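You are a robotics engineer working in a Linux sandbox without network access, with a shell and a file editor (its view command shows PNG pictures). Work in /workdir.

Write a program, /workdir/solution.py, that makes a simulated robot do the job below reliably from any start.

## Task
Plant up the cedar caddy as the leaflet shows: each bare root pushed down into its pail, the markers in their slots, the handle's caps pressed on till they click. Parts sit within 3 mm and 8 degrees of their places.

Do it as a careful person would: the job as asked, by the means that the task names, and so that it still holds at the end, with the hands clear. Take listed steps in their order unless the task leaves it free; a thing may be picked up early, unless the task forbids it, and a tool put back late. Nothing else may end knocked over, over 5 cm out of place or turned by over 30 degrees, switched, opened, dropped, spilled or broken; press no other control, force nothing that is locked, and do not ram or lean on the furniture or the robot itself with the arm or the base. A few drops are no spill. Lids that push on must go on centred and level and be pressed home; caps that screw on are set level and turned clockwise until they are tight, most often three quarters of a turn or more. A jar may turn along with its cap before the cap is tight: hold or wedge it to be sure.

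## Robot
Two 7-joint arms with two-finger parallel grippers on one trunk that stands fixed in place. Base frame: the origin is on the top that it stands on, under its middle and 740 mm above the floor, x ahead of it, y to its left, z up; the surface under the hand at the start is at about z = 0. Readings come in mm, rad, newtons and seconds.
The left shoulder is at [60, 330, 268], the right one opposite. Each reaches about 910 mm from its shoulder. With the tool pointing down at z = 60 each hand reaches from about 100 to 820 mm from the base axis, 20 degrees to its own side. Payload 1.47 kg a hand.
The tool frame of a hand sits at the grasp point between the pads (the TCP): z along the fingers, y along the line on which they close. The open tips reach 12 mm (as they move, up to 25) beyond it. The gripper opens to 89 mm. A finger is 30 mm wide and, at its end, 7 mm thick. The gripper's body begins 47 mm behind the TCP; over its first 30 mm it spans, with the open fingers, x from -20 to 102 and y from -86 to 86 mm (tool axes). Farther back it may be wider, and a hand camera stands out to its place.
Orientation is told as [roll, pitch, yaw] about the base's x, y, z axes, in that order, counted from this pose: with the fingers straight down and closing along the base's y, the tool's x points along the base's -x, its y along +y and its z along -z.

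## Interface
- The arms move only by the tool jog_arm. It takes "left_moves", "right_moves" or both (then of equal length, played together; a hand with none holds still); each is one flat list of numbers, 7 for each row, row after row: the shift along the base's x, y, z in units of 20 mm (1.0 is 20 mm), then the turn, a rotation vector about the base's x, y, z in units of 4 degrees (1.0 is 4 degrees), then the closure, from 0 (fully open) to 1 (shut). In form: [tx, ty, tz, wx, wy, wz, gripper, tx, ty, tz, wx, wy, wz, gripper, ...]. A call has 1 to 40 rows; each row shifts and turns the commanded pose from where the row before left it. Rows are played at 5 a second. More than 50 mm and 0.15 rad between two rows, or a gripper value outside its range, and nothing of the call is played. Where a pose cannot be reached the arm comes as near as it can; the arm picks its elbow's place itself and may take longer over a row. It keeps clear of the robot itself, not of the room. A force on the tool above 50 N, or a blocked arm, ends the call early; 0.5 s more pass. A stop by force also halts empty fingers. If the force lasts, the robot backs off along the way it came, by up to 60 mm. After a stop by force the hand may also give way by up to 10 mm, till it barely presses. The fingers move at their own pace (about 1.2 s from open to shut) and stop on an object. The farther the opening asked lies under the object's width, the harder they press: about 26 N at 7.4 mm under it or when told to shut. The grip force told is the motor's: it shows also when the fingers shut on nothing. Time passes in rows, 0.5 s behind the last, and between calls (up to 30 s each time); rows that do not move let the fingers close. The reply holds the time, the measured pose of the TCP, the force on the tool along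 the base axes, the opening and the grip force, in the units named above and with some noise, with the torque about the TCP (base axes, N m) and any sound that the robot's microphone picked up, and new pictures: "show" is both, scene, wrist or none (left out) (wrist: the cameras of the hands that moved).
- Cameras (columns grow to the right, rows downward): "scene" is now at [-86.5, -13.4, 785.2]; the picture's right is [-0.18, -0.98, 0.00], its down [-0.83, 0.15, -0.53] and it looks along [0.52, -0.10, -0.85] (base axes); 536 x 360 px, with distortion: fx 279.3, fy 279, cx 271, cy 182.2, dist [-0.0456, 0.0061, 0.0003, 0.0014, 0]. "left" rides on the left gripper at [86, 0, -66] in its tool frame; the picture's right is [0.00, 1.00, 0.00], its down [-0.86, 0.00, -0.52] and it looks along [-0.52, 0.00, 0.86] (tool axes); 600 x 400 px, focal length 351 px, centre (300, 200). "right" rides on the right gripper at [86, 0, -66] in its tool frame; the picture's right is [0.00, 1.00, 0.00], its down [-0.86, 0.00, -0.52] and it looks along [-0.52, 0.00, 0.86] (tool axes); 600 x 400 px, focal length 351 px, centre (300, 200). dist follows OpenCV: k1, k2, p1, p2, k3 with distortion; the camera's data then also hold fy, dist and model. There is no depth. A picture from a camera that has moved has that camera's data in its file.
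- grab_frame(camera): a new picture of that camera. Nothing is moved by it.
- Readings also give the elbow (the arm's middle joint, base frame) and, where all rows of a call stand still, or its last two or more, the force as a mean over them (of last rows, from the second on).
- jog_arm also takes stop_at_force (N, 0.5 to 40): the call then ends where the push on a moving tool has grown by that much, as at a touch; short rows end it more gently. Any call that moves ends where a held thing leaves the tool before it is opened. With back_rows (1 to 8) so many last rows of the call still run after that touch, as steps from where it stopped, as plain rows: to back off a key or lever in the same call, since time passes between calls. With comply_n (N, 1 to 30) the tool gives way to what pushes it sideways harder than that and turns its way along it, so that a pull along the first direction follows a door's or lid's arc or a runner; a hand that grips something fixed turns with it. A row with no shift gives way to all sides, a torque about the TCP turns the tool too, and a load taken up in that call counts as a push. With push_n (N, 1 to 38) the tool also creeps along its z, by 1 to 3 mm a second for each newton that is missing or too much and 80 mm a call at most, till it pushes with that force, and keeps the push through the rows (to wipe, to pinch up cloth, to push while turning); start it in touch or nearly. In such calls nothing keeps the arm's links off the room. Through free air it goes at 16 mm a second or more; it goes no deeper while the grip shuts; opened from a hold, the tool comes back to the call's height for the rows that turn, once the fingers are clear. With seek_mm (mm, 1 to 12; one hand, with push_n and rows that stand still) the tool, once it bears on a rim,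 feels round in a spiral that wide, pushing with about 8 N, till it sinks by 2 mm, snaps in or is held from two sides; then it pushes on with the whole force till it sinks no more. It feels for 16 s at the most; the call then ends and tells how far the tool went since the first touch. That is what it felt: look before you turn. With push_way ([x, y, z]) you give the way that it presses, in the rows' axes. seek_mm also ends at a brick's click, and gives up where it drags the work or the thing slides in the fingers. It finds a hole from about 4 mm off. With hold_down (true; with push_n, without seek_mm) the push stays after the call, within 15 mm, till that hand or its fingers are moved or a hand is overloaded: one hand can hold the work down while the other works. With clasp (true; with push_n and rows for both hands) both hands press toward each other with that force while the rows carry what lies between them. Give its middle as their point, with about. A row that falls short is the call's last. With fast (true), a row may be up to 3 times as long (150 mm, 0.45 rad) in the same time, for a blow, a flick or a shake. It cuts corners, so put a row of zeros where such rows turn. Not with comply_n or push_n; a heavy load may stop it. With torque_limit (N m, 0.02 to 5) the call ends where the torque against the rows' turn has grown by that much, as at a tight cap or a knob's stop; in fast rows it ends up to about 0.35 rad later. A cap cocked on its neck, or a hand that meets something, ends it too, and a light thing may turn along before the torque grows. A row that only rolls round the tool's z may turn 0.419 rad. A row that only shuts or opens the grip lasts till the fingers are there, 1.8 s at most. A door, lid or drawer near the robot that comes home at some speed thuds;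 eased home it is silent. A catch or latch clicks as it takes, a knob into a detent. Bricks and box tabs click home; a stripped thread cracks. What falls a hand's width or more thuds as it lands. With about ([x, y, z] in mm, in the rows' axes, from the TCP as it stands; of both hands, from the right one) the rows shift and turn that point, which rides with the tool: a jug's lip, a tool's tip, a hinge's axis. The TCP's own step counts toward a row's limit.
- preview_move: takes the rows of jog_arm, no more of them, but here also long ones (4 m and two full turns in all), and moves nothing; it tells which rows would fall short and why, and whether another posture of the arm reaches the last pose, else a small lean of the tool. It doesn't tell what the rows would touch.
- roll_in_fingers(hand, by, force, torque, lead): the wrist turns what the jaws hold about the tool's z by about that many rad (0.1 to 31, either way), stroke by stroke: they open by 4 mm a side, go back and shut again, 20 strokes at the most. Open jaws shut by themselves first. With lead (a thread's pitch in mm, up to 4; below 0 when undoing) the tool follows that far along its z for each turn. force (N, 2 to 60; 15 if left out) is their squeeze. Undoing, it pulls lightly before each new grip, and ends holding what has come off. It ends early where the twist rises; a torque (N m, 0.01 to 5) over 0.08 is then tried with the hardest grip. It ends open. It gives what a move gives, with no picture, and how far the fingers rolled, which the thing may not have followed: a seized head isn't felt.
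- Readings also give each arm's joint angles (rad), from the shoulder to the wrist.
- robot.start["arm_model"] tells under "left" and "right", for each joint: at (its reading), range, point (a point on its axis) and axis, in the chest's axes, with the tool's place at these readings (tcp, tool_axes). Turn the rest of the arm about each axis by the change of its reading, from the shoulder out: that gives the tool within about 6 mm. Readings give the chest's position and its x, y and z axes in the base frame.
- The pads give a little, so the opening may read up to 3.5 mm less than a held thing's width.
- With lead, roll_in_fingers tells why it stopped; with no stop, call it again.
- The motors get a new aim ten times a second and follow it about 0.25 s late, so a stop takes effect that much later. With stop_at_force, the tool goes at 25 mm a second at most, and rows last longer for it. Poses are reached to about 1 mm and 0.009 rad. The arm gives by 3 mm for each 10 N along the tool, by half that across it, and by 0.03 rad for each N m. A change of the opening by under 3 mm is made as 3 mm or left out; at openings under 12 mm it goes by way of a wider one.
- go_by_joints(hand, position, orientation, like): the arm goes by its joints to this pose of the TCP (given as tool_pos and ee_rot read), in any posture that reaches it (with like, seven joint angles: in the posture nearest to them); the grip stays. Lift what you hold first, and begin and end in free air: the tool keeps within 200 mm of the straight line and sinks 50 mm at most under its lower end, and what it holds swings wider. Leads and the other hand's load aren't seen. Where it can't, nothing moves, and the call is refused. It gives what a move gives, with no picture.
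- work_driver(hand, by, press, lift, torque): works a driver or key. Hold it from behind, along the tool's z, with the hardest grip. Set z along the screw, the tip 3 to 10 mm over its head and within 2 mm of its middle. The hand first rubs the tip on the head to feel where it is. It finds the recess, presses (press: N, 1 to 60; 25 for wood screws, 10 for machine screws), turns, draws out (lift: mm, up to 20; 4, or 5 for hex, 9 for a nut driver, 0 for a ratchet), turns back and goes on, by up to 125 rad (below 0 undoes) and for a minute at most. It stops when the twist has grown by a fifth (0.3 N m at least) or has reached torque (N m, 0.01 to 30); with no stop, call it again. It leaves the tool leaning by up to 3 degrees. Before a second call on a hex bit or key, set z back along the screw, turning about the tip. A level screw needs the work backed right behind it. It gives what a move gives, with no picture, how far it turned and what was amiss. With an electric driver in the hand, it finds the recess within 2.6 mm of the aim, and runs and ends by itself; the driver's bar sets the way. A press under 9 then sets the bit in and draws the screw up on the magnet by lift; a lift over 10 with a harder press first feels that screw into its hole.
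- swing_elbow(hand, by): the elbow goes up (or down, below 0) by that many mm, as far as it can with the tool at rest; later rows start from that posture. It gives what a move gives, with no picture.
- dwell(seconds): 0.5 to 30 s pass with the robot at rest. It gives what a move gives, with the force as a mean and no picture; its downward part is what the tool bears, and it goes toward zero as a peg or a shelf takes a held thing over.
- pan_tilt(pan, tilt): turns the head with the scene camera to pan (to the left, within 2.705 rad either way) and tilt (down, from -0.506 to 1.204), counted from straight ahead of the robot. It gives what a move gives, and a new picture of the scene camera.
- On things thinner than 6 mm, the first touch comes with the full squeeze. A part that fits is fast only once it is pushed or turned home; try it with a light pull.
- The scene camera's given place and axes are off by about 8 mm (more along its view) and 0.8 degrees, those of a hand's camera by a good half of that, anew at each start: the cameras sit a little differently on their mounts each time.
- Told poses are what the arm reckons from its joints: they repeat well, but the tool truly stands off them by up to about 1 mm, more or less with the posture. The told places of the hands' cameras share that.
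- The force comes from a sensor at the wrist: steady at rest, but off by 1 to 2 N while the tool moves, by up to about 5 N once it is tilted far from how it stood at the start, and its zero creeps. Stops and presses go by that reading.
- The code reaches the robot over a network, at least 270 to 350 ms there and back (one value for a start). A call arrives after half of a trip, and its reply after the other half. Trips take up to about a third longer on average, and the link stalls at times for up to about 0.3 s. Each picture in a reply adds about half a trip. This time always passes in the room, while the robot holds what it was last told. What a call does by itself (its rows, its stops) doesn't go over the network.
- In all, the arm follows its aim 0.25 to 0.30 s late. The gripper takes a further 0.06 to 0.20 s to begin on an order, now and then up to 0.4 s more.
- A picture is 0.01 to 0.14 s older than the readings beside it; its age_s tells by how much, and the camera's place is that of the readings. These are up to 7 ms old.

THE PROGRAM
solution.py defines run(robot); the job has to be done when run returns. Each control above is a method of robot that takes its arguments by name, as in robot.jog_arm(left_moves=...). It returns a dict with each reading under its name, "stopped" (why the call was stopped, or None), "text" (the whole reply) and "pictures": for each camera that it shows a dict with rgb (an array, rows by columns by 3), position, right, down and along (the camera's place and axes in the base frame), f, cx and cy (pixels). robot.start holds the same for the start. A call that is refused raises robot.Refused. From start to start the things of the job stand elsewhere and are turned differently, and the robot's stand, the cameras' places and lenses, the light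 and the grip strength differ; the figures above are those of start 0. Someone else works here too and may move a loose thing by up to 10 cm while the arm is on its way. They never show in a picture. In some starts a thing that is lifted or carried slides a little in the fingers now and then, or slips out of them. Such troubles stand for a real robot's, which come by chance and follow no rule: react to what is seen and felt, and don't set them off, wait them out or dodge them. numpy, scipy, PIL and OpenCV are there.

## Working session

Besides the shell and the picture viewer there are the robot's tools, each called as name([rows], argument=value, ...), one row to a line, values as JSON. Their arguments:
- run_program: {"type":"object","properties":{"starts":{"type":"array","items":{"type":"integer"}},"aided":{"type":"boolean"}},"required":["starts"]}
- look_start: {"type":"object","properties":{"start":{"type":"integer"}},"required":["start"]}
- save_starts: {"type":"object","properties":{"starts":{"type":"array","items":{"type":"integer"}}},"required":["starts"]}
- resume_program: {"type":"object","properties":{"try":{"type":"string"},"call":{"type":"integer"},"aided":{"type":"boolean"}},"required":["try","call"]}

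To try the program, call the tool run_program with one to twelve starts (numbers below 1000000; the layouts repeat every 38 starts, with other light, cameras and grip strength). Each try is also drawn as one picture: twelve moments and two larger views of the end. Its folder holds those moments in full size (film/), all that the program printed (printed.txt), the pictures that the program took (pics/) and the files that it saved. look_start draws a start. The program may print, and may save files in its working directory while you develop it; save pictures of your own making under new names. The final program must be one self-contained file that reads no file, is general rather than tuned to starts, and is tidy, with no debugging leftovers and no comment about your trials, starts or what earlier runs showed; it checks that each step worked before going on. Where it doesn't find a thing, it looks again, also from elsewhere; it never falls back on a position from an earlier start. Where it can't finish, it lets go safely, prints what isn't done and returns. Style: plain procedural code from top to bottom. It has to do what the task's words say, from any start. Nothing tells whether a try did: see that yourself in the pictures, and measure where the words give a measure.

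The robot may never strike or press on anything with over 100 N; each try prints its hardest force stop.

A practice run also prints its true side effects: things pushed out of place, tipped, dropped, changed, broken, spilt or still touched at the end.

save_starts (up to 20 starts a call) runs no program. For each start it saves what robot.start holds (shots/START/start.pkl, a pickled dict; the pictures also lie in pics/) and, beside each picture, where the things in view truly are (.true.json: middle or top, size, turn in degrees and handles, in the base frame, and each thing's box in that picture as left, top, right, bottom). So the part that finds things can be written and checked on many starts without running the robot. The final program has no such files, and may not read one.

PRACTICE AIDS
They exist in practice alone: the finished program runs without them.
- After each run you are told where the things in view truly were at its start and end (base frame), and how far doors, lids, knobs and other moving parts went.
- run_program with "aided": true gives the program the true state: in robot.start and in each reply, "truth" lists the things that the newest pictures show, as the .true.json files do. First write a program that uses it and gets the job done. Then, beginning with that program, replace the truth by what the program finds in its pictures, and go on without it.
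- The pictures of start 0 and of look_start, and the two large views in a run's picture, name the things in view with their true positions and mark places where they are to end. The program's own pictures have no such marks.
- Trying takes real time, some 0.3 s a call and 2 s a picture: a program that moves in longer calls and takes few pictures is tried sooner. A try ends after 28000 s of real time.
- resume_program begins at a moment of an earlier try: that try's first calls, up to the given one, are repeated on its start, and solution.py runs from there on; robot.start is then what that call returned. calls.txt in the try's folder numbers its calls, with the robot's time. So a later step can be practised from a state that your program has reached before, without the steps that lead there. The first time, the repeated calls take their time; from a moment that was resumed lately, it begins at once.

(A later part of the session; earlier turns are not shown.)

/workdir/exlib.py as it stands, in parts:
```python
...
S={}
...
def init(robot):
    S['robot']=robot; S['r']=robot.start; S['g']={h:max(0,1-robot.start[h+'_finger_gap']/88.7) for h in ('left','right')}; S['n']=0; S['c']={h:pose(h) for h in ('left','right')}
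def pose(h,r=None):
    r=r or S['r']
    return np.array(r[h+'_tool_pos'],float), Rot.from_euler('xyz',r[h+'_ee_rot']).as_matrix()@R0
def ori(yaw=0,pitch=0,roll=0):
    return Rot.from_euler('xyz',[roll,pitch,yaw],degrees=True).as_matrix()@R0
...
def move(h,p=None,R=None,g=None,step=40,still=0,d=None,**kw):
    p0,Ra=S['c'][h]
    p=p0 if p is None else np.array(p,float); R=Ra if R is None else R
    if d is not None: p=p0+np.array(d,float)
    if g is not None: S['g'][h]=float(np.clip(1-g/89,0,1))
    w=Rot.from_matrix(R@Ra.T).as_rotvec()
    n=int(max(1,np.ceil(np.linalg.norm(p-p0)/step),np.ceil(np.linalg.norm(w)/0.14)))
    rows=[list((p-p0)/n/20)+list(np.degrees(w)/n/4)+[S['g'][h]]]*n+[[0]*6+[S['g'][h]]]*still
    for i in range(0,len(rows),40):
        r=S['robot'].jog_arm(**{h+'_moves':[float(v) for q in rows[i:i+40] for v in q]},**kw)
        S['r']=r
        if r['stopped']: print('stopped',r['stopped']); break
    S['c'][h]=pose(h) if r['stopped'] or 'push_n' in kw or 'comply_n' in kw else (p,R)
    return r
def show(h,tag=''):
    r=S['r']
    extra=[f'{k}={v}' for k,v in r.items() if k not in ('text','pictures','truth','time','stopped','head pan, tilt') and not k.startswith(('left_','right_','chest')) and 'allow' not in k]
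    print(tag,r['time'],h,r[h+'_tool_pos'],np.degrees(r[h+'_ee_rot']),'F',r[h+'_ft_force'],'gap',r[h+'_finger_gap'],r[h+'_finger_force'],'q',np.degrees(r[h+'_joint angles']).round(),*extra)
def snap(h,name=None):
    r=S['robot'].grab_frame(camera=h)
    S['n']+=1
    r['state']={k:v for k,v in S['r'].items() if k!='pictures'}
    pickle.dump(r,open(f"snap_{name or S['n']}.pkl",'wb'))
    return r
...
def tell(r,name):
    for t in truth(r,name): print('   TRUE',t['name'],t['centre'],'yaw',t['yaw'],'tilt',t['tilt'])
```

View /workdir/pics/m0.png

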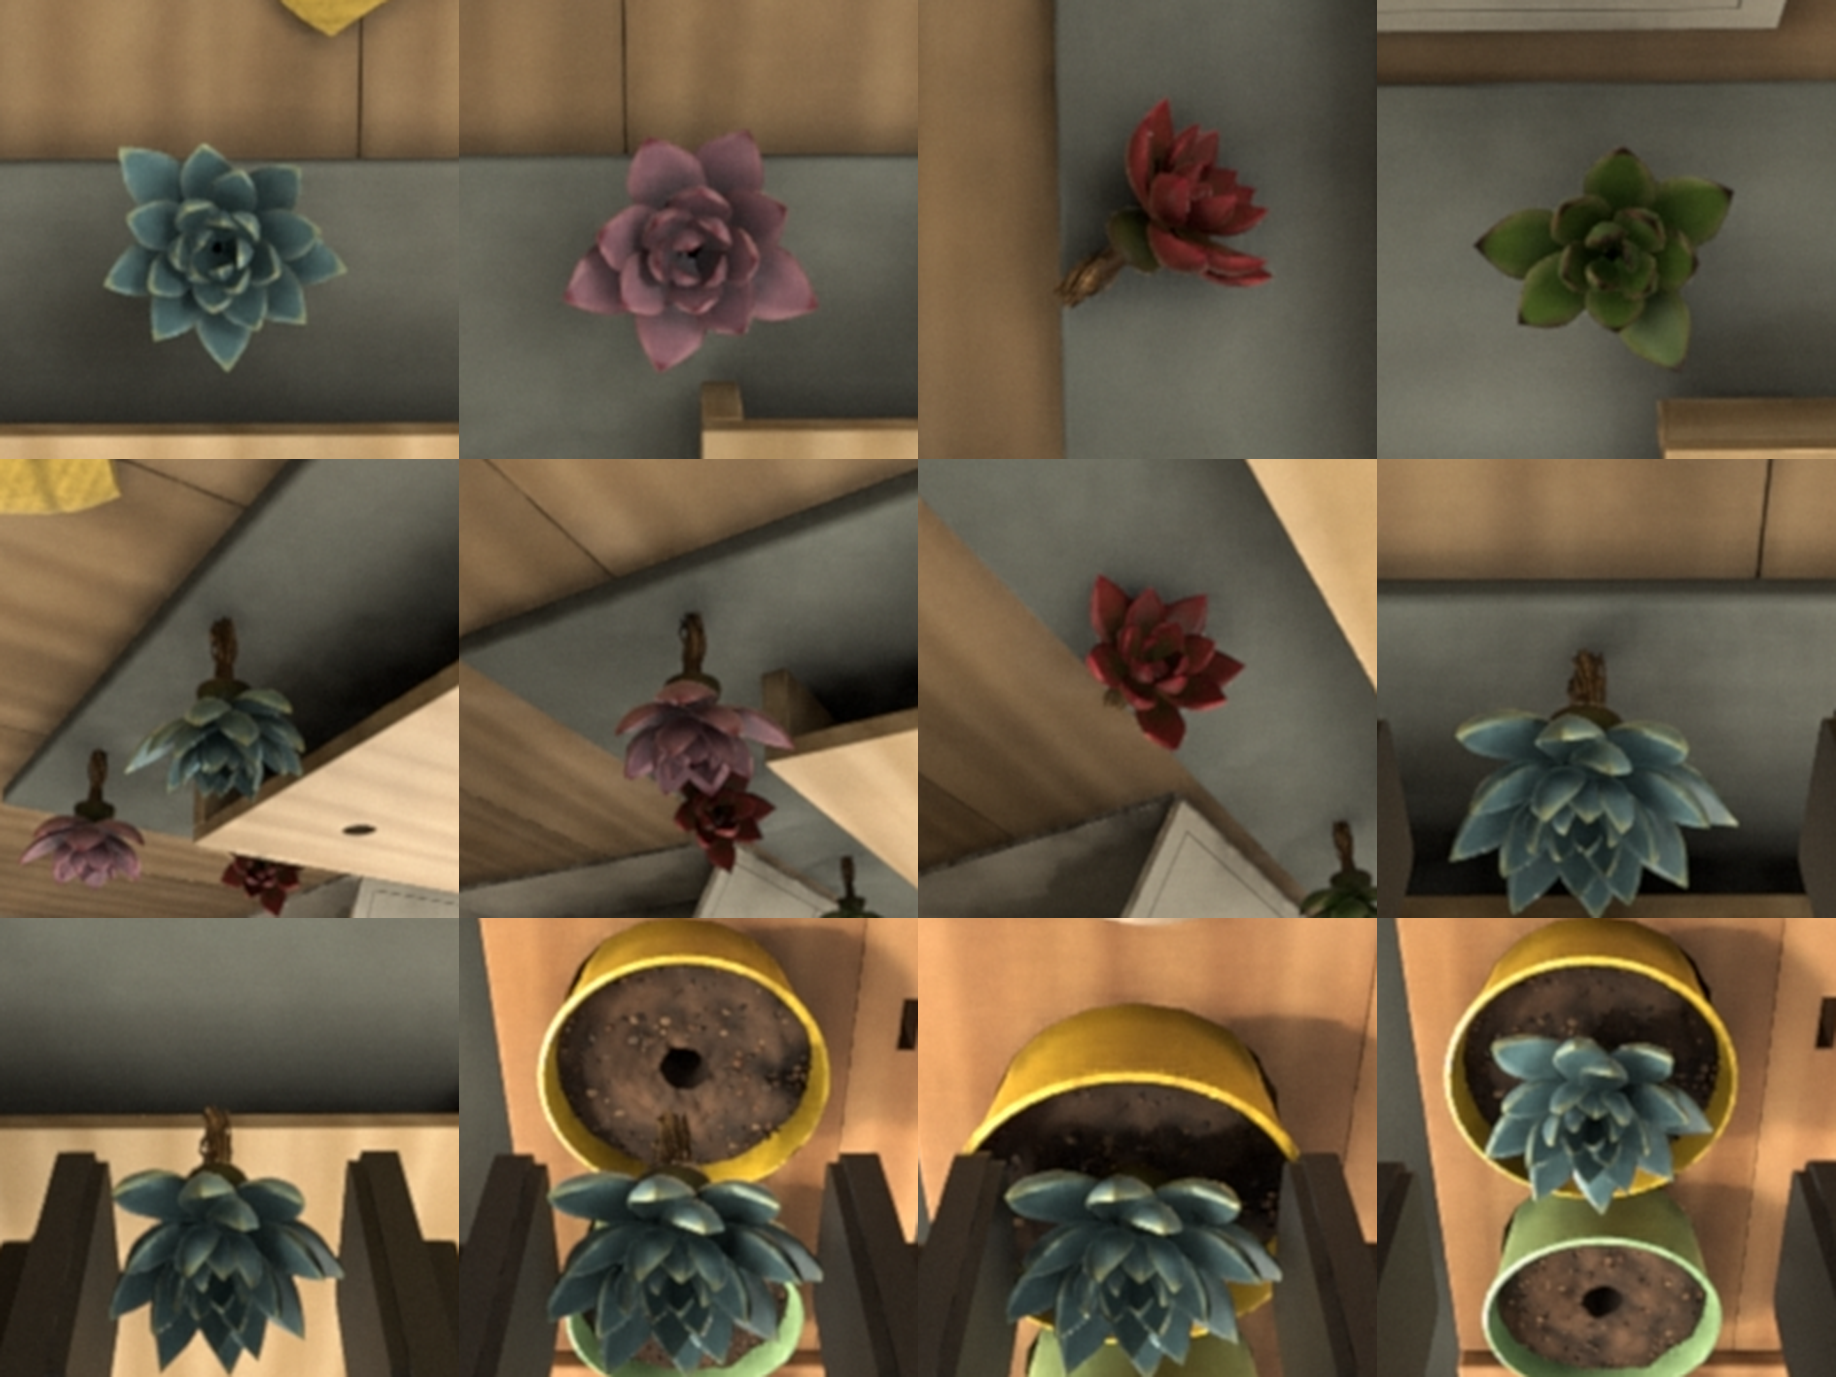

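```bash
cd /workdir; awk '$2>205 && $2<240' runs/007_start0/calls.txt | tr '\n' ';'; cp exlib.py solution.py; cat >> solution.py <<'E'
def run(robot):
    init(robot)
    h='right'; S['g'][h]=1-60/89
    xy=[371,-476]
    show(h)
    r=move(h,g=33,still=5); show(h,'g'); tell(snap(h,'a0'),'blue ros')
    move(h,d=[0,0,70],step=15); show(h,'up')
    for i in range(3): move(h,still=10); show(h,'wait')
    for i in range(3): move(h,d=[0,0,37]); show(h,'up')
    for i in range(5): move(h,d=[0,80,0]); show(h,'side')
    tell(snap(h,'a1'),'blue ros')
    move(h,d=[0,-400,0]); show(h,'back')
    for g in (30,27,24,21,18,33,36): move(h,g=g,still=5); show(h,f'g{g}'); tell(snap(h,f'g{g}'),'blue ros')
E
```

```text
109 206.2 s jog_arm;110 208.1 s jog_arm;111 210.8 s jog_arm;112 211.1 s grab_frame;113 213.3 s jog_arm;114 213.6 s grab_frame;115 215.6 s jog_arm;116 215.9 s grab_frame;117 217.8 s jog_arm;118 218.1 s grab_frame;119 219.9 s jog_arm;120 220.2 s grab_frame;121 222.2 s jog_arm;122 222.6 s grab_frame;123 225.3 s jog_arm;124 225.7 s grab_frame;125 227.7 s jog_arm;126 228.0 s grab_frame;127 229.6 s jog_arm;128 233.5 s jog_arm;129 236.7 s jog_arm;130 237.1 s grab_frame;131 238.7 s jog_arm;132 239.1 s grab_frame;
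```

resume_program(try="runs/007_start0", call=111, aided=true)

```text
start 0: the program ran to its end; ended at 259 s after 30 calls; force stops 0; side effects: pc plant1 broken; picture: runs/008_start0/film.png
truly, at the start (base frame, mm): small green pail middle [427.0, 229.0, 33.0], turned -164.0 degrees; green marker middle [475.0, 185.0, 40.0], turned -90.0 degrees; small yellow pail middle [300.0, 130.0, 33.0], turned -90.0 degrees; yellow marker middle [475.0, 45.0, 40.0], turned -90.0 degrees; small white pail middle [378.0, 110.0, 33.0], turned -176.0 degrees; white marker middle [475.0, 255.0, 40.0], turned -90.0 degrees; small blue pail middle [325.0, 302.0, 33.0], turned -90.0 degrees; blue marker middle [475.0, 115.0, 40.0], turned -90.0 degrees; handle bar middle [250.0, -90.0, 25.0], turned -90.0 degrees; bare-root pale rosette middle [500.0, -263.0, 31.0], turned 176.0 degrees; bare-root blue rosette middle [371.0, -476.0, 31.0], turned -4.0 degrees; bare-root red rosette middle [512.0, -377.0, 17.0], turned -73.0 degrees; bare-root pink rosette middle [463.0, -475.0, 31.0], turned -54.0 degrees; wooden cap middle [259.0, -438.0, 19.0], turned 99.0 degrees; wooden cap middle [207.0, -120.0, 19.0], turned -87.0 degrees; cedar caddy middle [365.0, -90.0, 84.0], turned -90.0 degrees
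truly, at the end (base frame, mm): small green pail middle [374.0, 12.0, 41.0], turned 107.0 degrees; green marker middle [475.0, 185.0, 40.0], turned -90.0 degrees; small yellow pail middle [374.0, -56.0, 41.0], turned 90.0 degrees; yellow marker middle [475.0, 45.0, 40.0], turned -90.0 degrees; small white pail middle [377.0, -128.0, 55.0], turned -173.0 degrees; white marker middle [475.0, 255.0, 40.0], turned -90.0 degrees; small blue pail middle [375.0, -191.0, 41.0], turned -90.0 degrees; blue marker middle [475.0, 115.0, 40.0], turned -90.0 degrees; handle bar middle [250.0, -90.0, 25.0], turned -90.0 degrees; bare-root pale rosette middle [500.0, -263.0, 31.0], turned 176.0 degrees; bare-root blue rosette middle [368.0, -447.0, 16.0], turned 94.0 degrees; bare-root red rosette middle [512.0, -377.0, 17.0], turned -73.0 degrees; bare-root pink rosette middle [463.0, -475.0, 31.0], turned -54.0 degrees; wooden cap middle [259.0, -438.0, 19.0], turned 99.0 degrees; wooden cap middle [207.0, -120.0, 19.0], turned -87.0 degrees; yellow t-shirt middle [232.0, -798.0, 2.0], its own corners (two of the hem, then the upper outer ends) [[-27.0, -980.0, 2.0], [-27.0, -616.0, 3.0], [359.0, -523.0, 3.0], [359.0, -1072.0, 3.0]], the middle of its top edge [456.0, -798.0, 2.0], 100% lying open
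0.   90.01] F [-0.1, -0.6, -0.1] gap 35.3 3.9 q [ 15. -29. -37. 143. -19.  62.  81.]
up 228.2 right [370.1, -477.4, 240.7] [-0.11  0.   90.01] F [-0.1, -0.3, 0.4] gap 35.3 3.3 q [ 14. -31. -34. 138. -18.  69.  81.]
side 229.6 right [370.1, -397.0, 240.2] [ 0.    0.   90.01] F [-0.1, -0.1, 0.1] gap 35.3 3.7 q [ 18. -34. -25. 143. -15.  69.  92.]
side 230.9 right [369.6, -316.8, 240.5] [ 0.    0.23 90.01] F [-0.2, -0.3, 0.1] gap 35.3 3.4 q [ 21. -34. -16. 144. -10.  69. 102.]
side 232.2 right [370.2, -236.6, 240.3] [ 0.    0.11 90.01] F [-0.1, -0.1, -0.1] gap 35.3 3.3 q [ 27. -30.  -9. 142.  -5.  67. 111.]
side 233.5 right [370.0, -156.1, 240.1] [ 0.    0.11 90.01] F [0.0, -0.2, 0.0] gap 35.3 3.5 q [ 30. -23.  -1. 137.  -1.  65. 120.]
side 234.8 right [370.0, -76.5, 239.9] [ 0.    0.11 90.01] F [-0.1, -0.5, 0.0] gap 35.3 3.4 q [ 33. -14.   6. 129.   1.  64. 128.]
   TRUE bare-root blue rosette [370.0, -75.0, 210.0] yaw -4.0 tilt 2
back 239.0 right [369.9, -476.1, 240.1] [ 0.    0.   90.01] F [-0.3, -0.3, 0.0] gap 35.3 3.9 q [ 14. -31. -34. 139. -18.  69.  81.]
g30 242.3 right [369.8, -477.2, 239.9] [ 0.   -0.11 90.01] F [-0.3, -0.4, 0.0] gap 33.2 6.3 q [ 14. -31. -34. 139. -18.  69.  81.]
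   TRUE bare-root blue rosette [370.0, -475.0, 210.0] yaw -4.0 tilt 2
g27 245.1 right [369.8, -477.1, 239.8] [ 0.   -0.11 90.01] F [-0.3, -0.4, -0.1] gap 30.7 9.0 q [ 14. -31. -34. 139. -18.  69.  81.]
   TRUE bare-root blue rosette [370.0, -475.0, 210.0] yaw -4.0 tilt 2
g24 247.9 right [369.8, -477.1, 239.7] [ 0.    0.   90.01] F [-0.2, -0.4, 0.0] gap 28.5 10.1 q [ 14. -31. -34. 139. -18.  69.  81.]
   TRUE bare-root blue rosette [370.0, -475.0, 210.0] yaw -4.0 tilt 2
g21 250.7 right [369.8, -477.1, 240.7] [ 0.   -0.11 90.01] F [-0.2, -0.2, 0.0] gap 26.0 12.9 q [ 14. -31. -34. 139. -18.  69.  81.]
   TRUE bare-root blue rosette [370.0, -475.0, 211.0] yaw -4.0 tilt 2
g18 253.3 right [369.8, -477.2, 240.6] [ 0.   -0.11 90.01] F [-0.1, -0.1, -0.2] gap 23.9 15.1 q [ 14. -31. -34. 139. -18.  69.  81.]
   TRUE bare-root blue rosette [370.0, -475.0, 210.0] yaw -4.0 tilt 2
g33 256.0 right [369.7, -477.2, 240.6] [ 0.   -0.11 90.01] F [-0.1, -0.2, -0.1] gap 32.5 0.0 q [ 14. -31. -34. 139. -18.  69.  81.] heard=thud
   TRUE bare-root blue rosette [368.0, -447.0, 16.0] yaw 94.0 tilt 70
g36 258.7 right [369.7, -477.2, 240.6] [ 0.   -0.11 90.01] F [-0.3, -0.2, -0.1] gap 35.6 0.1 q [ 14. -31. -34. 139. -18.  69.  81.]
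   TRUE bare-root blue rosette [368.0, -447.0, 16.0] yaw 94.0 tilt 70
```

```bash
cd /workdir; cut -c1-120 runs/008_start0/printed.txt; cp exlib.py /dev/null
```

```text
 210.8 right [369.6, -477.5, 59.4] [ 0.    0.   90.01] F [0.0, -0.2, 0.6] gap 60.1 0.0 q [ 19.  -6. -45. 155.  -9.  30. 
g 213.4 right [369.7, -477.4, 60.1] [ 0.   -0.11 90.01] F [-0.8, 0.2, 3.4] gap 35.3 3.9 q [ 19.  -7. -45. 154.  -9.  30.
   TRUE bare-root blue rosette [370.0, -476.0, 31.0] yaw -4.0 tilt 2
up 215.7 right [370.1, -477.1, 129.4] [-0.11  0.   90.01] F [0.0, -0.1, -0.3] gap 35.3 3.7 q [ 16. -21. -42. 150. -19.  
wait 218.9 right [370.2, -477.2, 129.1] [ 0.    0.   90.01] F [0.0, 0.0, -0.2] gap 35.3 3.8 q [ 16. -21. -42. 150. -19. 
wait 221.9 right [370.2, -477.2, 129.1] [ 0.    0.   90.01] F [0.1, -0.3, -0.4] gap 35.3 3.8 q [ 16. -21. -42. 150. -19.
wait 225.0 right [370.2, -477.2, 129.1] [ 0.    0.   90.01] F [-0.1, -0.4, -0.3] gap 35.3 3.4 q [ 16. -21. -42. 150. -19
up 226.1 right [369.3, -477.1, 165.9] [-0.11  0.   90.01] F [0.0, -0.3, 0.1] gap 35.3 3.6 q [ 14. -26. -38. 147. -19.  5
up 227.1 right [369.3, -477.4, 202.7] [-0.11  0.   90.01] F [-0.1, -0.6, -0.1] gap 35.3 3.9 q [ 15. -29. -37. 143. -19. 
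up 228.2 right [370.1, -477.4, 240.7] [-0.11  0.   90.01] F [-0.1, -0.3, 0.4] gap 35.3 3.3 q [ 14. -31. -34. 138. -18.  
side 229.6 right [370.1, -397.0, 240.2] [ 0.    0.   90.01] F [-0.1, -0.1, 0.1] gap 35.3 3.7 q [ 18. -34. -25. 143. -15.
side 230.9 right [369.6, -316.8, 240.5] [ 0.    0.23 90.01] F [-0.2, -0.3, 0.1] gap 35.3 3.4 q [ 21. -34. -16. 144. -10.
side 232.2 right [370.2, -236.6, 240.3] [ 0.    0.11 90.01] F [-0.1, -0.1, -0.1] gap 35.3 3.3 q [ 27. -30.  -9. 142.  -5
side 233.5 right [370.0, -156.1, 240.1] [ 0.    0.11 90.01] F [0.0, -0.2, 0.0] gap 35.3 3.5 q [ 30. -23.  -1. 137.  -1. 
side 234.8 right [370.0, -76.5, 239.9] [ 0.    0.11 90.01] F [-0.1, -0.5, 0.0] gap 35.3 3.4 q [ 33. -14.   6. 129.   1. 
   TRUE bare-root blue rosette [370.0, -75.0, 210.0] yaw -4.0 tilt 2
back 239.0 right [369.9, -476.1, 240.1] [ 0.    0.   90.01] F [-0.3, -0.3, 0.0] gap 35.3 3.9 q [ 14. -31. -34. 139. -18.
g30 242.3 right [369.8, -477.2, 239.9] [ 0.   -0.11 90.01] F [-0.3, -0.4, 0.0] gap 33.2 6.3 q [ 14. -31. -34. 139. -18. 
   TRUE bare-root blue rosette [370.0, -475.0, 210.0] yaw -4.0 tilt 2
g27 245.1 right [369.8, -477.1, 239.8] [ 0.   -0.11 90.01] F [-0.3, -0.4, -0.1] gap 30.7 9.0 q [ 14. -31. -34. 139. -18.
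   TRUE bare-root blue rosette [370.0, -475.0, 210.0] yaw -4.0 tilt 2
g24 247.9 right [369.8, -477.1, 239.7] [ 0.    0.   90.01] F [-0.2, -0.4, 0.0] gap 28.5 10.1 q [ 14. -31. -34. 139. -18.
   TRUE bare-root blue rosette [370.0, -475.0, 210.0] yaw -4.0 tilt 2
g21 250.7 right [369.8, -477.1, 240.7] [ 0.   -0.11 90.01] F [-0.2, -0.2, 0.0] gap 26.0 12.9 q [ 14. -31. -34. 139. -18.
   TRUE bare-root blue rosette [370.0, -475.0, 211.0] yaw -4.0 tilt 2
g18 253.3 right [369.8, -477.2, 240.6] [ 0.   -0.11 90.01] F [-0.1, -0.1, -0.2] gap 23.9 15.1 q [ 14. -31. -34. 139. -18
   TRUE bare-root blue rosette [370.0, -475.0, 210.0] yaw -4.0 tilt 2
g33 256.0 right [369.7, -477.2, 240.6] [ 0.   -0.11 90.01] F [-0.1, -0.2, -0.1] gap 32.5 0.0 q [ 14. -31. -34. 139. -18.
   TRUE bare-root blue rosette [368.0, -447.0, 16.0] yaw 94.0 tilt 70
g36 258.7 right [369.7, -477.2, 240.6] [ 0.   -0.11 90.01] F [-0.3, -0.2, -0.1] gap 35.6 0.1 q [ 14. -31. -34. 139. -18.
   TRUE bare-root blue rosette [368.0, -447.0, 16.0] yaw 94.0 tilt 70
```

```bash
cd /workdir
cp exlib.py solution.py; cat >> solution.py <<'E'
def run(robot):
    init(robot)
    h='right'; S['g'][h]=1-32/89
    t=np.array([374,-56.]); show(h)
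    for z in (200,170,150,140,132,126): move(h,[*t,z]); show(h,z)
    for d in ([0,4],[0,3],[0,2],[0,-5],[0,-4],[0,-3],[4,0],[3,0],[2,0],[-3,0],[-2,0]):
        move(h,[*(t+d),116],still=1); show(h,f'start {d}')
        r=move(h,[*(t+d),100],stop_at_force=2); show(h,f'   end'); r=robot.grab_frame(camera='scene'); tell(r,'blue ros'); tell(r,'yellow pail')
        move(h,[*(t+d),116])
    move(h,[*t,160]); show(h,'up')
    move(h,[*t,116]); move(h,[*t,99],step=5); show(h,'in'); move(h,g=50,still=5); show(h,'open'); tell(snap(h,'a'),'blue ros')
    move(h,[*t,130]); move(h,g=10,still=6); 
    for z in range(119,102,-2):
        r=move(h,[*t,z],still=2); show(h,z); tell(snap(h,'b'),'blue ros')
        if r['right_ft_force'][2]>8: break
    move(h,[*t,130])
E
```

```text
(no output)
```

resume_program(try="runs/007_start0", call=128, aided=true)

```text
start 0: the program ran to its end; ended at 315 s after 70 calls; force stops 0; side effects: none; picture: runs/009_start0/film.png
truly, at the start (base frame, mm): small green pail middle [427.0, 229.0, 33.0], turned -164.0 degrees; green marker middle [475.0, 185.0, 40.0], turned -90.0 degrees; small yellow pail middle [300.0, 130.0, 33.0], turned -90.0 degrees; yellow marker middle [475.0, 45.0, 40.0], turned -90.0 degrees; small white pail middle [378.0, 110.0, 33.0], turned -176.0 degrees; white marker middle [475.0, 255.0, 40.0], turned -90.0 degrees; small blue pail middle [325.0, 302.0, 33.0], turned -90.0 degrees; blue marker middle [475.0, 115.0, 40.0], turned -90.0 degrees; handle bar middle [250.0, -90.0, 25.0], turned -90.0 degrees; bare-root pale rosette middle [500.0, -263.0, 31.0], turned 176.0 degrees; bare-root blue rosette middle [371.0, -476.0, 31.0], turned -4.0 degrees; bare-root red rosette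 middle [512.0, -377.0, 17.0], turned -73.0 degrees; bare-root pink rosette middle [463.0, -475.0, 31.0], turned -54.0 degrees; wooden cap middle [259.0, -438.0, 19.0], turned 99.0 degrees; wooden cap middle [207.0, -120.0, 19.0], turned -87.0 degrees; cedar caddy middle [365.0, -90.0, 84.0], turned -90.0 degrees
truly, at the end (base frame, mm): small green pail middle [374.0, 12.0, 41.0], turned 107.0 degrees; green marker middle [475.0, 185.0, 40.0], turned -90.0 degrees; small yellow pail middle [374.0, -56.0, 41.0], turned 90.0 degrees; yellow marker middle [475.0, 45.0, 40.0], turned -90.0 degrees; small white pail middle [377.0, -128.0, 54.0], turned -173.0 degrees; white marker middle [475.0, 255.0, 40.0], turned -90.0 degrees; small blue pail middle [375.0, -191.0, 41.0], turned -89.0 degrees; blue marker middle [475.0, 115.0, 40.0], turned -90.0 degrees; handle bar middle [250.0, -90.0, 25.0], turned -90.0 degrees; bare-root pale rosette middle [500.0, -263.0, 31.0], turned 176.0 degrees; bare-root blue rosette middle [372.0, -57.0, 69.0], turned 2.0 degrees; bare-root red rosette middle [512.0, -377.0, 17.0], turned -73.0 degrees; bare-root pink rosette middle [463.0, -475.0, 31.0], turned -54.0 degrees; wooden cap middle [259.0, -438.0, 19.0], turned 99.0 degrees; wooden cap middle [207.0, -120.0, 19.0], turned -87.0 degrees; cedar caddy middle [365.0, -90.0, 84.0], turned -90.0 degrees
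bare-root blue rosette [372.0, -61.0, 79.0] yaw -5.0 tilt 34
   TRUE small yellow pail [375.0, -56.0, 41.0] yaw 90.0 tilt 0
start [-2, 0] 287.2 right [372.5, -56.1, 116.0] [ 0.   -0.11 90.01] F [-0.2, -0.4, -0.1] gap 40.3 26.4 q [ 32.  -1.   9. 138.   0.  43. 131.]
stopped stopped in row 1 (right hand): the force on the tool changed by as much as was asked; the commanded pose now lies on the row's line, as far along as the tool got
   end 289.1 right [371.9, -56.1, 100.8] [ 0.    0.   90.01] F [-0.2, -0.2, 0.0] gap 40.3 25.4 q [ 32.   1.   9. 139.  -0.  40. 131.] stopped in row 1 (right hand)=the force on the tool changed by as much as was asked; the commanded pose now lies on the row's line, as far along as the tool got
   TRUE bare-root blue rosette [373.0, -62.0, 78.0] yaw -5.0 tilt 36
   TRUE small yellow pail [375.0, -56.0, 41.0] yaw 90.0 tilt 0
up 291.9 right [373.7, -56.5, 160.6] [ 0.11  0.   90.01] F [-0.5, -0.7, -0.2] gap 40.3 25.5 q [ 32.  -5.   9. 134.   1.  51. 130.]
in 295.1 right [374.0, -55.9, 100.2] [ 0.    0.   90.01] F [-0.4, -0.1, 1.0] gap 40.3 26.4 q [ 32.   2.  10. 138.  -0.  40. 131.]
open 297.5 right [374.1, -56.1, 99.2] [ 0.    0.   90.01] F [-0.4, -0.4, 0.2] gap 49.6 0.2 q [ 32.   2.  10. 138.  -0.  40. 131.]
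   TRUE bare-root blue rosette [376.0, -57.0, 70.0] yaw 2.0 tilt 65
119 303.6 right [374.1, -56.3, 119.4] [ 0.    0.   90.01] F [0.0, -0.6, 0.3] gap 9.6 0.0 q [ 31.  -1.  10. 137.   0.  43. 131.]
   TRUE bare-root blue rosette [376.0, -57.0, 70.0] yaw 2.0 tilt 65
117 305.6 right [373.8, -56.3, 117.3] [ 0.    0.   90.01] F [-0.3, -0.4, 0.2] gap 9.6 0.0 q [ 31.  -1.  10. 137.   0.  43. 131.]
   TRUE bare-root blue rosette [375.0, -57.0, 70.0] yaw 2.0 tilt 64
115 307.5 right [374.2, -55.9, 116.2] [-0.11 -0.11 90.01] F [0.3, -0.1, 2.0] gap 9.6 0.1 q [ 31.  -0.  10. 138.   0.  43. 131.]
   TRUE bare-root blue rosette [375.0, -57.0, 70.0] yaw 2.0 tilt 64
113 309.4 right [374.8, -55.8, 115.9] [-0.17 -0.11 89.9 ] F [0.6, -1.1, 4.4] gap 9.9 0.6 q [ 31.  -0.  10. 138.   0.  43. 131.]
   TRUE bare-root blue rosette [375.0, -56.0, 70.0] yaw 2.0 tilt 65
111 311.3 right [375.3, -55.4, 115.7] [-0.29 -0.23 89.9 ] F [0.4, -1.8, 7.7] gap 9.6 0.2 q [ 31.  -0.  10. 138.  -0.  42. 131.]
   TRUE bare-root blue rosette [376.0, -56.0, 70.0] yaw 2.0 tilt 65
109 313.2 right [376.4, -55.5, 115.3] [-0.52 -0.29 89.9 ] F [0.3, -1.6, 10.8] gap 9.6 0.0 q [ 31.  -0.  10. 138.  -0.  42. 131.]
   TRUE bare-root blue rosette [376.0, -56.0, 70.0] yaw 3.0 tilt 64
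```

```bash
cd /workdir; grep -v '^stopped' runs/009_start0/printed.txt | sed 's/q \[[^]]*\]//; s/stopped in row.*got/STOP/; s/TRUE//; s/bare-root//' | cut -c1-150 
```

```text
 233.5 right [372.9, -57.8, 241.0] [ 0.   -0.11 89.9 ] F [-0.3, -0.2, 0.0] gap 34.4 4.6  arm_model={'left': {'at': [0.86429, -0.30247, -0.20892, 2.139
200 235.6 right [374.9, -54.9, 200.5] [ 0.   -0.11 90.01] F [-0.1, -0.4, -0.1] gap 34.4 4.7 
170 236.6 right [374.5, -55.1, 170.0] [ 0.11  0.   90.01] F [-0.1, -0.1, 0.1] gap 34.4 5.0 
150 237.7 right [374.3, -54.5, 150.7] [ 0.   -0.11 90.01] F [-0.1, -0.1, 0.3] gap 34.4 4.5 
140 238.8 right [374.0, -55.2, 140.5] [ 0.11  0.   90.01] F [-0.4, -0.4, 0.1] gap 34.4 4.6 
132 240.0 right [374.8, -54.9, 132.2] [ 0.11  0.   90.01] F [-0.1, -0.4, 0.2] gap 34.4 4.6 
126 241.1 right [374.5, -54.7, 126.7] [ 0.   -0.11 89.9 ] F [-0.4, -0.4, 0.2] gap 39.1 15.7 
start [0, 4] 242.4 right [374.1, -51.4, 116.1] [ 0.   -0.11 90.01] F [-0.2, -0.3, 0.1] gap 40.9 25.9 
   end 243.9 right [374.7, -51.0, 109.6] [ 0.    0.   90.01] F [-0.4, -0.2, -0.1] gap 40.9 25.9  STOP
     blue rosette [375.0, -50.0, 82.0] yaw -4.0 tilt 3
    small yellow pail [374.0, -56.0, 41.0] yaw 90.0 tilt 0
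start [0, 3] 246.8 right [374.3, -52.9, 115.8] [ 0.   -0.11 90.01] F [-0.2, -0.2, -0.1] gap 40.9 26.0 
   end 248.3 right [374.2, -52.7, 109.4] [ 0.    0.   90.01] F [-0.2, -0.2, 0.1] gap 40.9 26.3  STOP
     blue rosette [375.0, -52.0, 82.0] yaw -4.0 tilt 6
    small yellow pail [374.0, -56.0, 41.0] yaw 90.0 tilt 0
start [0, 2] 251.1 right [373.6, -54.4, 116.4] [ 0.   -0.11 90.01] F [-0.3, -0.1, -0.1] gap 40.9 25.4 
   end 252.7 right [373.9, -54.3, 108.7] [ 0.    0.   90.01] F [-0.2, -0.4, -0.1] gap 40.9 25.7  STOP
     blue rosette [375.0, -54.0, 82.0] yaw -4.0 tilt 8
    small yellow pail [374.0, -56.0, 41.0] yaw 90.0 tilt 0
start [0, -5] 255.5 right [373.7, -60.6, 116.3] [ 0.    0.   90.01] F [0.0, -0.2, -0.1] gap 40.9 25.5 
   end 257.0 right [373.9, -60.7, 108.4] [ 0.    0.   90.01] F [-0.1, -0.2, 0.0] gap 40.9 26.3  STOP
     blue rosette [374.0, -61.0, 82.0] yaw -5.0 tilt 11
    small yellow pail [374.0, -56.0, 41.0] yaw 90.0 tilt 0
start [0, -4] 260.0 right [374.0, -60.3, 115.8] [ 0.    0.   90.01] F [-0.2, -0.1, -0.1] gap 40.9 26.1 
   end 261.6 right [374.3, -59.8, 107.9] [ 0.    0.   90.01] F [-0.2, -0.4, 0.2] gap 40.9 25.2  STOP
     blue rosette [375.0, -61.0, 82.0] yaw -5.0 tilt 15
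    small yellow pail [374.0, -56.0, 41.0] yaw 90.0 tilt 0
start [0, -3] 264.4 right [374.1, -59.4, 116.5] [ 0.    0.   90.01] F [-0.1, -0.4, 0.1] gap 40.9 25.8 
   end 266.1 right [373.9, -58.9, 107.0] [ 0.    0.   90.01] F [-0.3, -0.1, 0.0] gap 40.9 26.2  STOP
     blue rosette [375.0, -62.0, 81.0] yaw -5.0 tilt 19
    small yellow pail [374.0, -56.0, 41.0] yaw 90.0 tilt 0
start [4, 0] 268.9 right [377.9, -56.5, 116.3] [ 0.    0.   90.01] F [-0.4, -0.6, -0.1] gap 40.9 25.7 
   end 270.6 right [378.3, -56.8, 106.3] [ 0.    0.   90.01] F [0.1, -0.3, 0.1] gap 40.9 25.9  STOP
     blue rosette [379.0, -60.0, 81.0] yaw -5.0 tilt 23
    small yellow pail [374.0, -56.0, 41.0] yaw 90.0 tilt 0
start [3, 0] 273.4 right [376.1, -55.8, 116.0] [ 0.    0.   90.01] F [0.0, -0.3, 0.0] gap 40.9 26.2 
   end 275.1 right [376.5, -55.6, 105.0] [ 0.    0.   90.01] F [0.0, -0.5, 0.0] gap 40.9 25.8  STOP
     blue rosette [377.0, -60.0, 82.0] yaw -5.0 tilt 29
    small yellow pail [375.0, -56.0, 41.0] yaw 90.0 tilt 0
start [2, 0] 277.9 right [375.4, -56.0, 116.3] [ 0.    0.   90.01] F [-0.2, -0.6, 0.0] gap 40.9 26.5 
   end 279.7 right [375.6, -56.2, 102.9] [ 0.11  0.   90.01] F [-0.2, -0.5, -0.1] gap 40.3 25.7  STOP
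     blue rosette [377.0, -61.0, 80.0] yaw -5.0 tilt 32
    small yellow pail [375.0, -56.0, 41.0] yaw 90.0 tilt 0
start [-3, 0] 282.4 right [371.5, -56.6, 116.3] [ 0.   -0.11 90.01] F [0.2, -0.4, 0.0] gap 40.3 25.7 
   end 284.3 right [371.3, -56.0, 101.7] [ 0.11  0.   90.01] F [-0.7, -1.0, 0.9] gap 40.3 26.0  STOP
     blue rosette [372.0, -61.0, 79.0] yaw -5.0 tilt 34
    small yellow pail [375.0, -56.0, 41.0] yaw 90.0 tilt 0
start [-2, 0] 287.2 right [372.5, -56.1, 116.0] [ 0.   -0.11 90.01] F [-0.2, -0.4, -0.1] gap 40.3 26.4 
   end 289.1 right [371.9, -56.1, 100.8] [ 0.    0.   90.01] F [-0.2, -0.2, 0.0] gap 40.3 25.4  STOP
     blue rosette [373.0, -62.0, 78.0] yaw -5.0 tilt 36
    small yellow pail [375.0, -56.0, 41.0] yaw 90.0 tilt 0
up 291.9 right [373.7, -56.5, 160.6] [ 0.11  0.   90.01] F [-0.5, -0.7, -0.2] gap 40.3 25.5 
in 295.1 right [374.0, -55.9, 100.2] [ 0.    0.   90.01] F [-0.4, -0.1, 1.0] gap 40.3 26.4 
open 297.5 right [374.1, -56.1, 99.2] [ 0.    0.   90.01] F [-0.4, -0.4, 0.2] gap 49.6 0.2 
     blue rosette [376.0, -57.0, 70.0] yaw 2.0 tilt 65
119 303.6 right [374.1, -56.3, 119.4] [ 0.    0.   90.01] F [0.0, -0.6, 0.3] gap 9.6 0.0 
     blue rosette [376.0, -57.0, 70.0] yaw 2.0 tilt 65
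117 305.6 right [373.8, -56.3, 117.3] [ 0.    0.   90.01] F [-0.3, -0.4, 0.2] gap 9.6 0.0 
     blue rosette [375.0, -57.0, 70.0] yaw 2.0 tilt 64
115 307.5 right [374.2, -55.9, 116.2] [-0.11 -0.11 90.01] F [0.3, -0.1, 2.0] gap 9.6 0.1 
     blue rosette [375.0, -57.0, 70.0] yaw 2.0 tilt 64
113 309.4 right [374.8, -55.8, 115.9] [-0.17 -0.11 89.9 ] F [0.6, -1.1, 4.4] gap 9.9 0.6 
     blue rosette [375.0, -56.0, 70.0] yaw 2.0 tilt 65
111 311.3 right [375.3, -55.4, 115.7] [-0.29 -0.23 89.9 ] F [0.4, -1.8, 7.7] gap 9.6 0.2 
     blue rosette [376.0, -56.0, 70.0] yaw 2.0 tilt 65
109 313.2 right [376.4, -55.5, 115.3] [-0.52 -0.29 89.9 ] F [0.3, -1.6, 10.8] gap 9.6 0.0 
     blue rosette [376.0, -56.0, 70.0] yaw 3.0 tilt 64
```

```bash
cd /workdir; python3 - <<'E'
s=open('exlib.py').read()
s=s.replace("'head pan, tilt')","'head pan, tilt','arm_model') and not k.startswith('stopped')")
s=s.replace("if r['stopped']: print('stopped',r['stopped']); break","if r['stopped']: print('STOP',r['stopped'][:70]); break")
s=s.replace(",'q',np.degrees(r[h+'_joint angles']).round()","")
s+='''
def fine(h,p,R=None,tol=0.3,n=5):
    R=S['c'][h][1] if R is None else R
    p=np.array(p,float); move(h,p,R,step=20,still=1)
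    for i in range(n):
        q,Q=pose(h); e=p-q; w=Rot.from_matrix(R@Q.T).as_rotvec()
        if np.abs(e[:2]).max()<tol and abs(e[2])<.7: break
        move(h,S['c'][h][0]+e*.9,still=1)
    return i
'''
open('exlib.py','w').write(s)
E
cp exlib.py solution.py; cat >> solution.py <<'E'
def run(robot):
    init(robot)
    h='right'; S['g'][h]=1-32/89
    t=np.array([373.3,-57.]); R=ori(90)
    move(h,[*t,150],R)
    for d in ([0,0],[.7,0],[-.7,0],[1.3,0],[-1.3,0],[1.9,0],[-1.9,0],[2.5,0],[-2.5,0],[3.1,0],[-3.1,0]):
        n=fine(h,[*(t+d),113],R); show(h,f'start {d} {n}')
        r=move(h,d=[0,0,-9],stop_at_force=2.5,step=3); show(h,f'   end'); r=robot.grab_frame(camera='scene'); tell(r,'blue ros'); tell(r,'yellow pail')
        move(h,d=[0,0,9])
    move(h,[*t,130])
E
```

```text
(no output)
```

resume_program(try="runs/007_start0", call=128, aided=true)

```text
start 0: the program ran to its end; ended at 347 s after 93 calls; force stops 0; side effects: pc plant1 is still touched; picture: runs/010_start0/film.png
truly, at the start (base frame, mm): small green pail middle [427.0, 229.0, 33.0], turned -164.0 degrees; green marker middle [475.0, 185.0, 40.0], turned -90.0 degrees; small yellow pail middle [300.0, 130.0, 33.0], turned -90.0 degrees; yellow marker middle [475.0, 45.0, 40.0], turned -90.0 degrees; small white pail middle [378.0, 110.0, 33.0], turned -176.0 degrees; white marker middle [475.0, 255.0, 40.0], turned -90.0 degrees; small blue pail middle [325.0, 302.0, 33.0], turned -90.0 degrees; blue marker middle [475.0, 115.0, 40.0], turned -90.0 degrees; handle bar middle [250.0, -90.0, 25.0], turned -90.0 degrees; bare-root pale rosette middle [500.0, -263.0, 31.0], turned 176.0 degrees; bare-root blue rosette middle [371.0, -476.0, 31.0], turned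 -4.0 degrees; bare-root red rosette middle [512.0, -377.0, 17.0], turned -73.0 degrees; bare-root pink rosette middle [463.0, -475.0, 31.0], turned -54.0 degrees; wooden cap middle [259.0, -438.0, 19.0], turned 99.0 degrees; wooden cap middle [207.0, -120.0, 19.0], turned -87.0 degrees; cedar caddy middle [365.0, -90.0, 84.0], turned -90.0 degrees
truly, at the end (base frame, mm): small green pail middle [374.0, 12.0, 41.0], turned 107.0 degrees; green marker middle [475.0, 185.0, 40.0], turned -90.0 degrees; small yellow pail middle [374.0, -56.0, 41.0], turned 90.0 degrees; yellow marker middle [475.0, 45.0, 40.0], turned -90.0 degrees; small white pail middle [377.0, -128.0, 55.0], turned -173.0 degrees; white marker middle [475.0, 255.0, 40.0], turned -90.0 degrees; small blue pail middle [375.0, -191.0, 41.0], turned -89.0 degrees; blue marker middle [475.0, 115.0, 40.0], turned -90.0 degrees; handle bar middle [250.0, -90.0, 25.0], turned -90.0 degrees; bare-root pale rosette middle [500.0, -263.0, 31.0], turned 176.0 degrees; bare-root blue rosette middle [374.0, -57.0, 103.0], turned -4.0 degrees; bare-root red rosette middle [512.0, -377.0, 17.0], turned -73.0 degrees; bare-root pink rosette middle [463.0, -475.0, 31.0], turned -54.0 degrees; wooden cap middle [259.0, -438.0, 19.0], turned 99.0 degrees; wooden cap middle [207.0, -120.0, 19.0], turned -87.0 degrees; cedar caddy middle [365.0, -90.0, 84.0], turned -90.0 degrees
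ght [371.9, -57.0, 103.6] [-0.11  0.11 90.01] F [-0.4, -0.2, 0.0] gap 40.9 26.2
   TRUE bare-root blue rosette [373.0, -55.0, 75.0] yaw -4.0 tilt 2
   TRUE small yellow pail [374.0, -56.0, 41.0] yaw 90.0 tilt 0
start [1.9, 0] 4 298.6 right [375.6, -56.5, 113.0] [ 0.29 -0.11 90.01] F [-0.2, -0.3, 0.0] gap 40.9 25.5
STOP stopped in row 3 (right hand): the force on the tool changed by as muc
   end 300.1 right [375.1, -56.4, 109.6] [ 0.29  0.   90.01] F [-0.5, -0.6, 1.0] gap 40.9 26.0
   TRUE bare-root blue rosette [376.0, -55.0, 82.0] yaw -4.0 tilt 3
   TRUE small yellow pail [374.0, -56.0, 41.0] yaw 90.0 tilt 0
start [-1.9, 0] 3 306.8 right [371.3, -57.3, 112.9] [-0.23  0.   90.01] F [-0.2, -0.5, 0.0] gap 40.9 26.0
   end 308.3 right [371.7, -56.7, 103.5] [-0.23  0.   90.01] F [-0.5, -0.5, 0.0] gap 40.9 26.2
   TRUE bare-root blue rosette [372.0, -55.0, 76.0] yaw -4.0 tilt 3
   TRUE small yellow pail [374.0, -56.0, 41.0] yaw 90.0 tilt 0
start [2.5, 0] 4 316.2 right [375.8, -56.8, 113.5] [-0.23  0.   90.01] F [0.0, -0.4, 0.2] gap 40.9 25.7
STOP stopped in row 3 (right hand): the force on the tool changed by as muc
   end 317.7 right [375.5, -56.5, 109.5] [-0.23  0.   90.01] F [-0.5, -0.2, 0.1] gap 40.9 25.6
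   TRUE bare-root blue rosette [376.0, -55.0, 82.0] yaw -4.0 tilt 5
   TRUE small yellow pail [374.0, -56.0, 41.0] yaw 90.0 tilt 0
start [-2.5, 0] 4 327.2 right [371.6, -56.5, 112.7] [ 0.29  0.   90.01] F [-0.2, -0.6, 0.0] gap 40.9 26.0
   end 328.7 right [371.8, -56.7, 104.0] [ 0.29  0.   90.01] F [0.1, -0.3, 0.2] gap 40.9 25.6
   TRUE bare-root blue rosette [372.0, -56.0, 76.0] yaw -4.0 tilt 4
   TRUE small yellow pail [374.0, -56.0, 41.0] yaw 90.0 tilt 0
start [3.1, 0] 0 331.6 right [376.3, -56.8, 113.6] [ 0.29  0.   90.01] F [-0.1, -0.3, 0.4] gap 40.9 25.5
STOP stopped in row 3 (right hand): the force on the tool changed by as muc
   end 333.1 right [376.5, -57.0, 109.5] [ 0.29  0.   90.01] F [-0.4, -0.4, 0.5] gap 40.9 26.1
   TRUE bare-root blue rosette [377.0, -56.0, 82.0] yaw -4.0 tilt 5
   TRUE small yellow pail [374.0, -56.0, 41.0] yaw 90.0 tilt 0
start [-3.1, 0] 4 342.4 right [370.6, -57.6, 113.5] [-0.17  0.   90.01] F [0.1, -0.3, 0.2] gap 40.9 25.8
STOP stopped in row 3 (right hand): the force on the tool changed by as muc
   end 343.9 right [370.9, -57.0, 109.0] [-0.17  0.   90.01] F [0.1, -0.3, 0.5] gap 40.9 25.7
   TRUE bare-root blue rosette [372.0, -57.0, 81.0] yaw -4.0 tilt 7
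   TRUE small yellow pail [374.0, -56.0, 41.0] yaw 90.0 tilt 0
```

```bash
cd /workdir; sed 's/TRUE//; s/bare-root//' runs/010_start0/printed.txt | cut -c1-120 
```

```text
start [0, 0] 4 244.3 right [373.4, -56.4, 113.3] [-0.11  0.11 90.01] F [-0.3, -0.3, 0.4] gap 40.9 25.9
   end 245.7 right [373.0, -56.2, 104.4] [-0.11  0.11 90.01] F [-0.1, -0.3, 0.3] gap 40.9 26.1
     blue rosette [373.0, -54.0, 76.0] yaw -4.0 tilt 2
    small yellow pail [374.0, -56.0, 41.0] yaw 90.0 tilt 0
start [0.7, 0] 4 254.9 right [374.5, -56.9, 113.0] [-0.11  0.11 90.01] F [-0.3, -0.3, 0.0] gap 40.9 25.8
STOP stopped in row 3 (right hand): the force on the tool changed by as muc
   end 256.4 right [374.6, -57.0, 109.8] [-0.11  0.11 90.01] F [-0.1, -0.3, 0.7] gap 40.9 26.2
     blue rosette [375.0, -55.0, 82.0] yaw -4.0 tilt 2
    small yellow pail [374.0, -56.0, 41.0] yaw 90.0 tilt 0
start [-0.7, 0] 4 265.8 right [373.1, -56.4, 113.7] [-0.11  0.11 90.01] F [-0.3, -0.1, 0.0] gap 40.9 25.8
   end 267.4 right [373.1, -56.5, 104.3] [-0.11  0.11 90.01] F [-0.2, -0.3, 0.0] gap 40.9 25.9
     blue rosette [374.0, -55.0, 76.0] yaw -4.0 tilt 2
    small yellow pail [374.0, -56.0, 41.0] yaw 90.0 tilt 0
start [1.3, 0] 4 276.9 right [374.0, -57.0, 113.0] [-0.11  0.11 90.01] F [-0.2, -0.3, -0.1] gap 40.9 26.0
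STOP stopped in row 3 (right hand): the force on the tool changed by as muc
   end 278.4 right [374.1, -56.8, 109.9] [-0.11  0.11 90.01] F [-0.4, -0.3, 0.4] gap 40.9 26.1
     blue rosette [375.0, -55.0, 81.0] yaw -4.0 tilt 2
    small yellow pail [374.0, -56.0, 41.0] yaw 90.0 tilt 0
start [-1.3, 0] 4 287.8 right [372.8, -57.8, 112.5] [-0.11  0.11 90.01] F [-0.3, -0.6, 0.0] gap 40.9 26.4
   end 289.3 right [371.9, -57.0, 103.6] [-0.11  0.11 90.01] F [-0.4, -0.2, 0.0] gap 40.9 26.2
     blue rosette [373.0, -55.0, 75.0] yaw -4.0 tilt 2
    small yellow pail [374.0, -56.0, 41.0] yaw 90.0 tilt 0
start [1.9, 0] 4 298.6 right [375.6, -56.5, 113.0] [ 0.29 -0.11 90.01] F [-0.2, -0.3, 0.0] gap 40.9 25.5
STOP stopped in row 3 (right hand): the force on the tool changed by as muc
   end 300.1 right [375.1, -56.4, 109.6] [ 0.29  0.   90.01] F [-0.5, -0.6, 1.0] gap 40.9 26.0
     blue rosette [376.0, -55.0, 82.0] yaw -4.0 tilt 3
    small yellow pail [374.0, -56.0, 41.0] yaw 90.0 tilt 0
start [-1.9, 0] 3 306.8 right [371.3, -57.3, 112.9] [-0.23  0.   90.01] F [-0.2, -0.5, 0.0] gap 40.9 26.0
   end 308.3 right [371.7, -56.7, 103.5] [-0.23  0.   90.01] F [-0.5, -0.5, 0.0] gap 40.9 26.2
     blue rosette [372.0, -55.0, 76.0] yaw -4.0 tilt 3
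    small yellow pail [374.0, -56.0, 41.0] yaw 90.0 tilt 0
start [2.5, 0] 4 316.2 right [375.8, -56.8, 113.5] [-0.23  0.   90.01] F [0.0, -0.4, 0.2] gap 40.9 25.7
STOP stopped in row 3 (right hand): the force on the tool changed by as muc
   end 317.7 right [375.5, -56.5, 109.5] [-0.23  0.   90.01] F [-0.5, -0.2, 0.1] gap 40.9 25.6
     blue rosette [376.0, -55.0, 82.0] yaw -4.0 tilt 5
    small yellow pail [374.0, -56.0, 41.0] yaw 90.0 tilt 0
start [-2.5, 0] 4 327.2 right [371.6, -56.5, 112.7] [ 0.29  0.   90.01] F [-0.2, -0.6, 0.0] gap 40.9 26.0
   end 328.7 right [371.8, -56.7, 104.0] [ 0.29  0.   90.01] F [0.1, -0.3, 0.2] gap 40.9 25.6
     blue rosette [372.0, -56.0, 76.0] yaw -4.0 tilt 4
    small yellow pail [374.0, -56.0, 41.0] yaw 90.0 tilt 0
start [3.1, 0] 0 331.6 right [376.3, -56.8, 113.6] [ 0.29  0.   90.01] F [-0.1, -0.3, 0.4] gap 40.9 25.5
STOP stopped in row 3 (right hand): the force on the tool changed by as muc
   end 333.1 right [376.5, -57.0, 109.5] [ 0.29  0.   90.01] F [-0.4, -0.4, 0.5] gap 40.9 26.1
     blue rosette [377.0, -56.0, 82.0] yaw -4.0 tilt 5
    small yellow pail [374.0, -56.0, 41.0] yaw 90.0 tilt 0
start [-3.1, 0] 4 342.4 right [370.6, -57.6, 113.5] [-0.17  0.   90.01] F [0.1, -0.3, 0.2] gap 40.9 25.8
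STOP stopped in row 3 (right hand): the force on the tool changed by as muc
   end 343.9 right [370.9, -57.0, 109.0] [-0.17  0.   90.01] F [0.1, -0.3, 0.5] gap 40.9 25.7
     blue rosette [372.0, -57.0, 81.0] yaw -4.0 tilt 7
    small yellow pail [374.0, -56.0, 41.0] yaw 90.0 tilt 0
```

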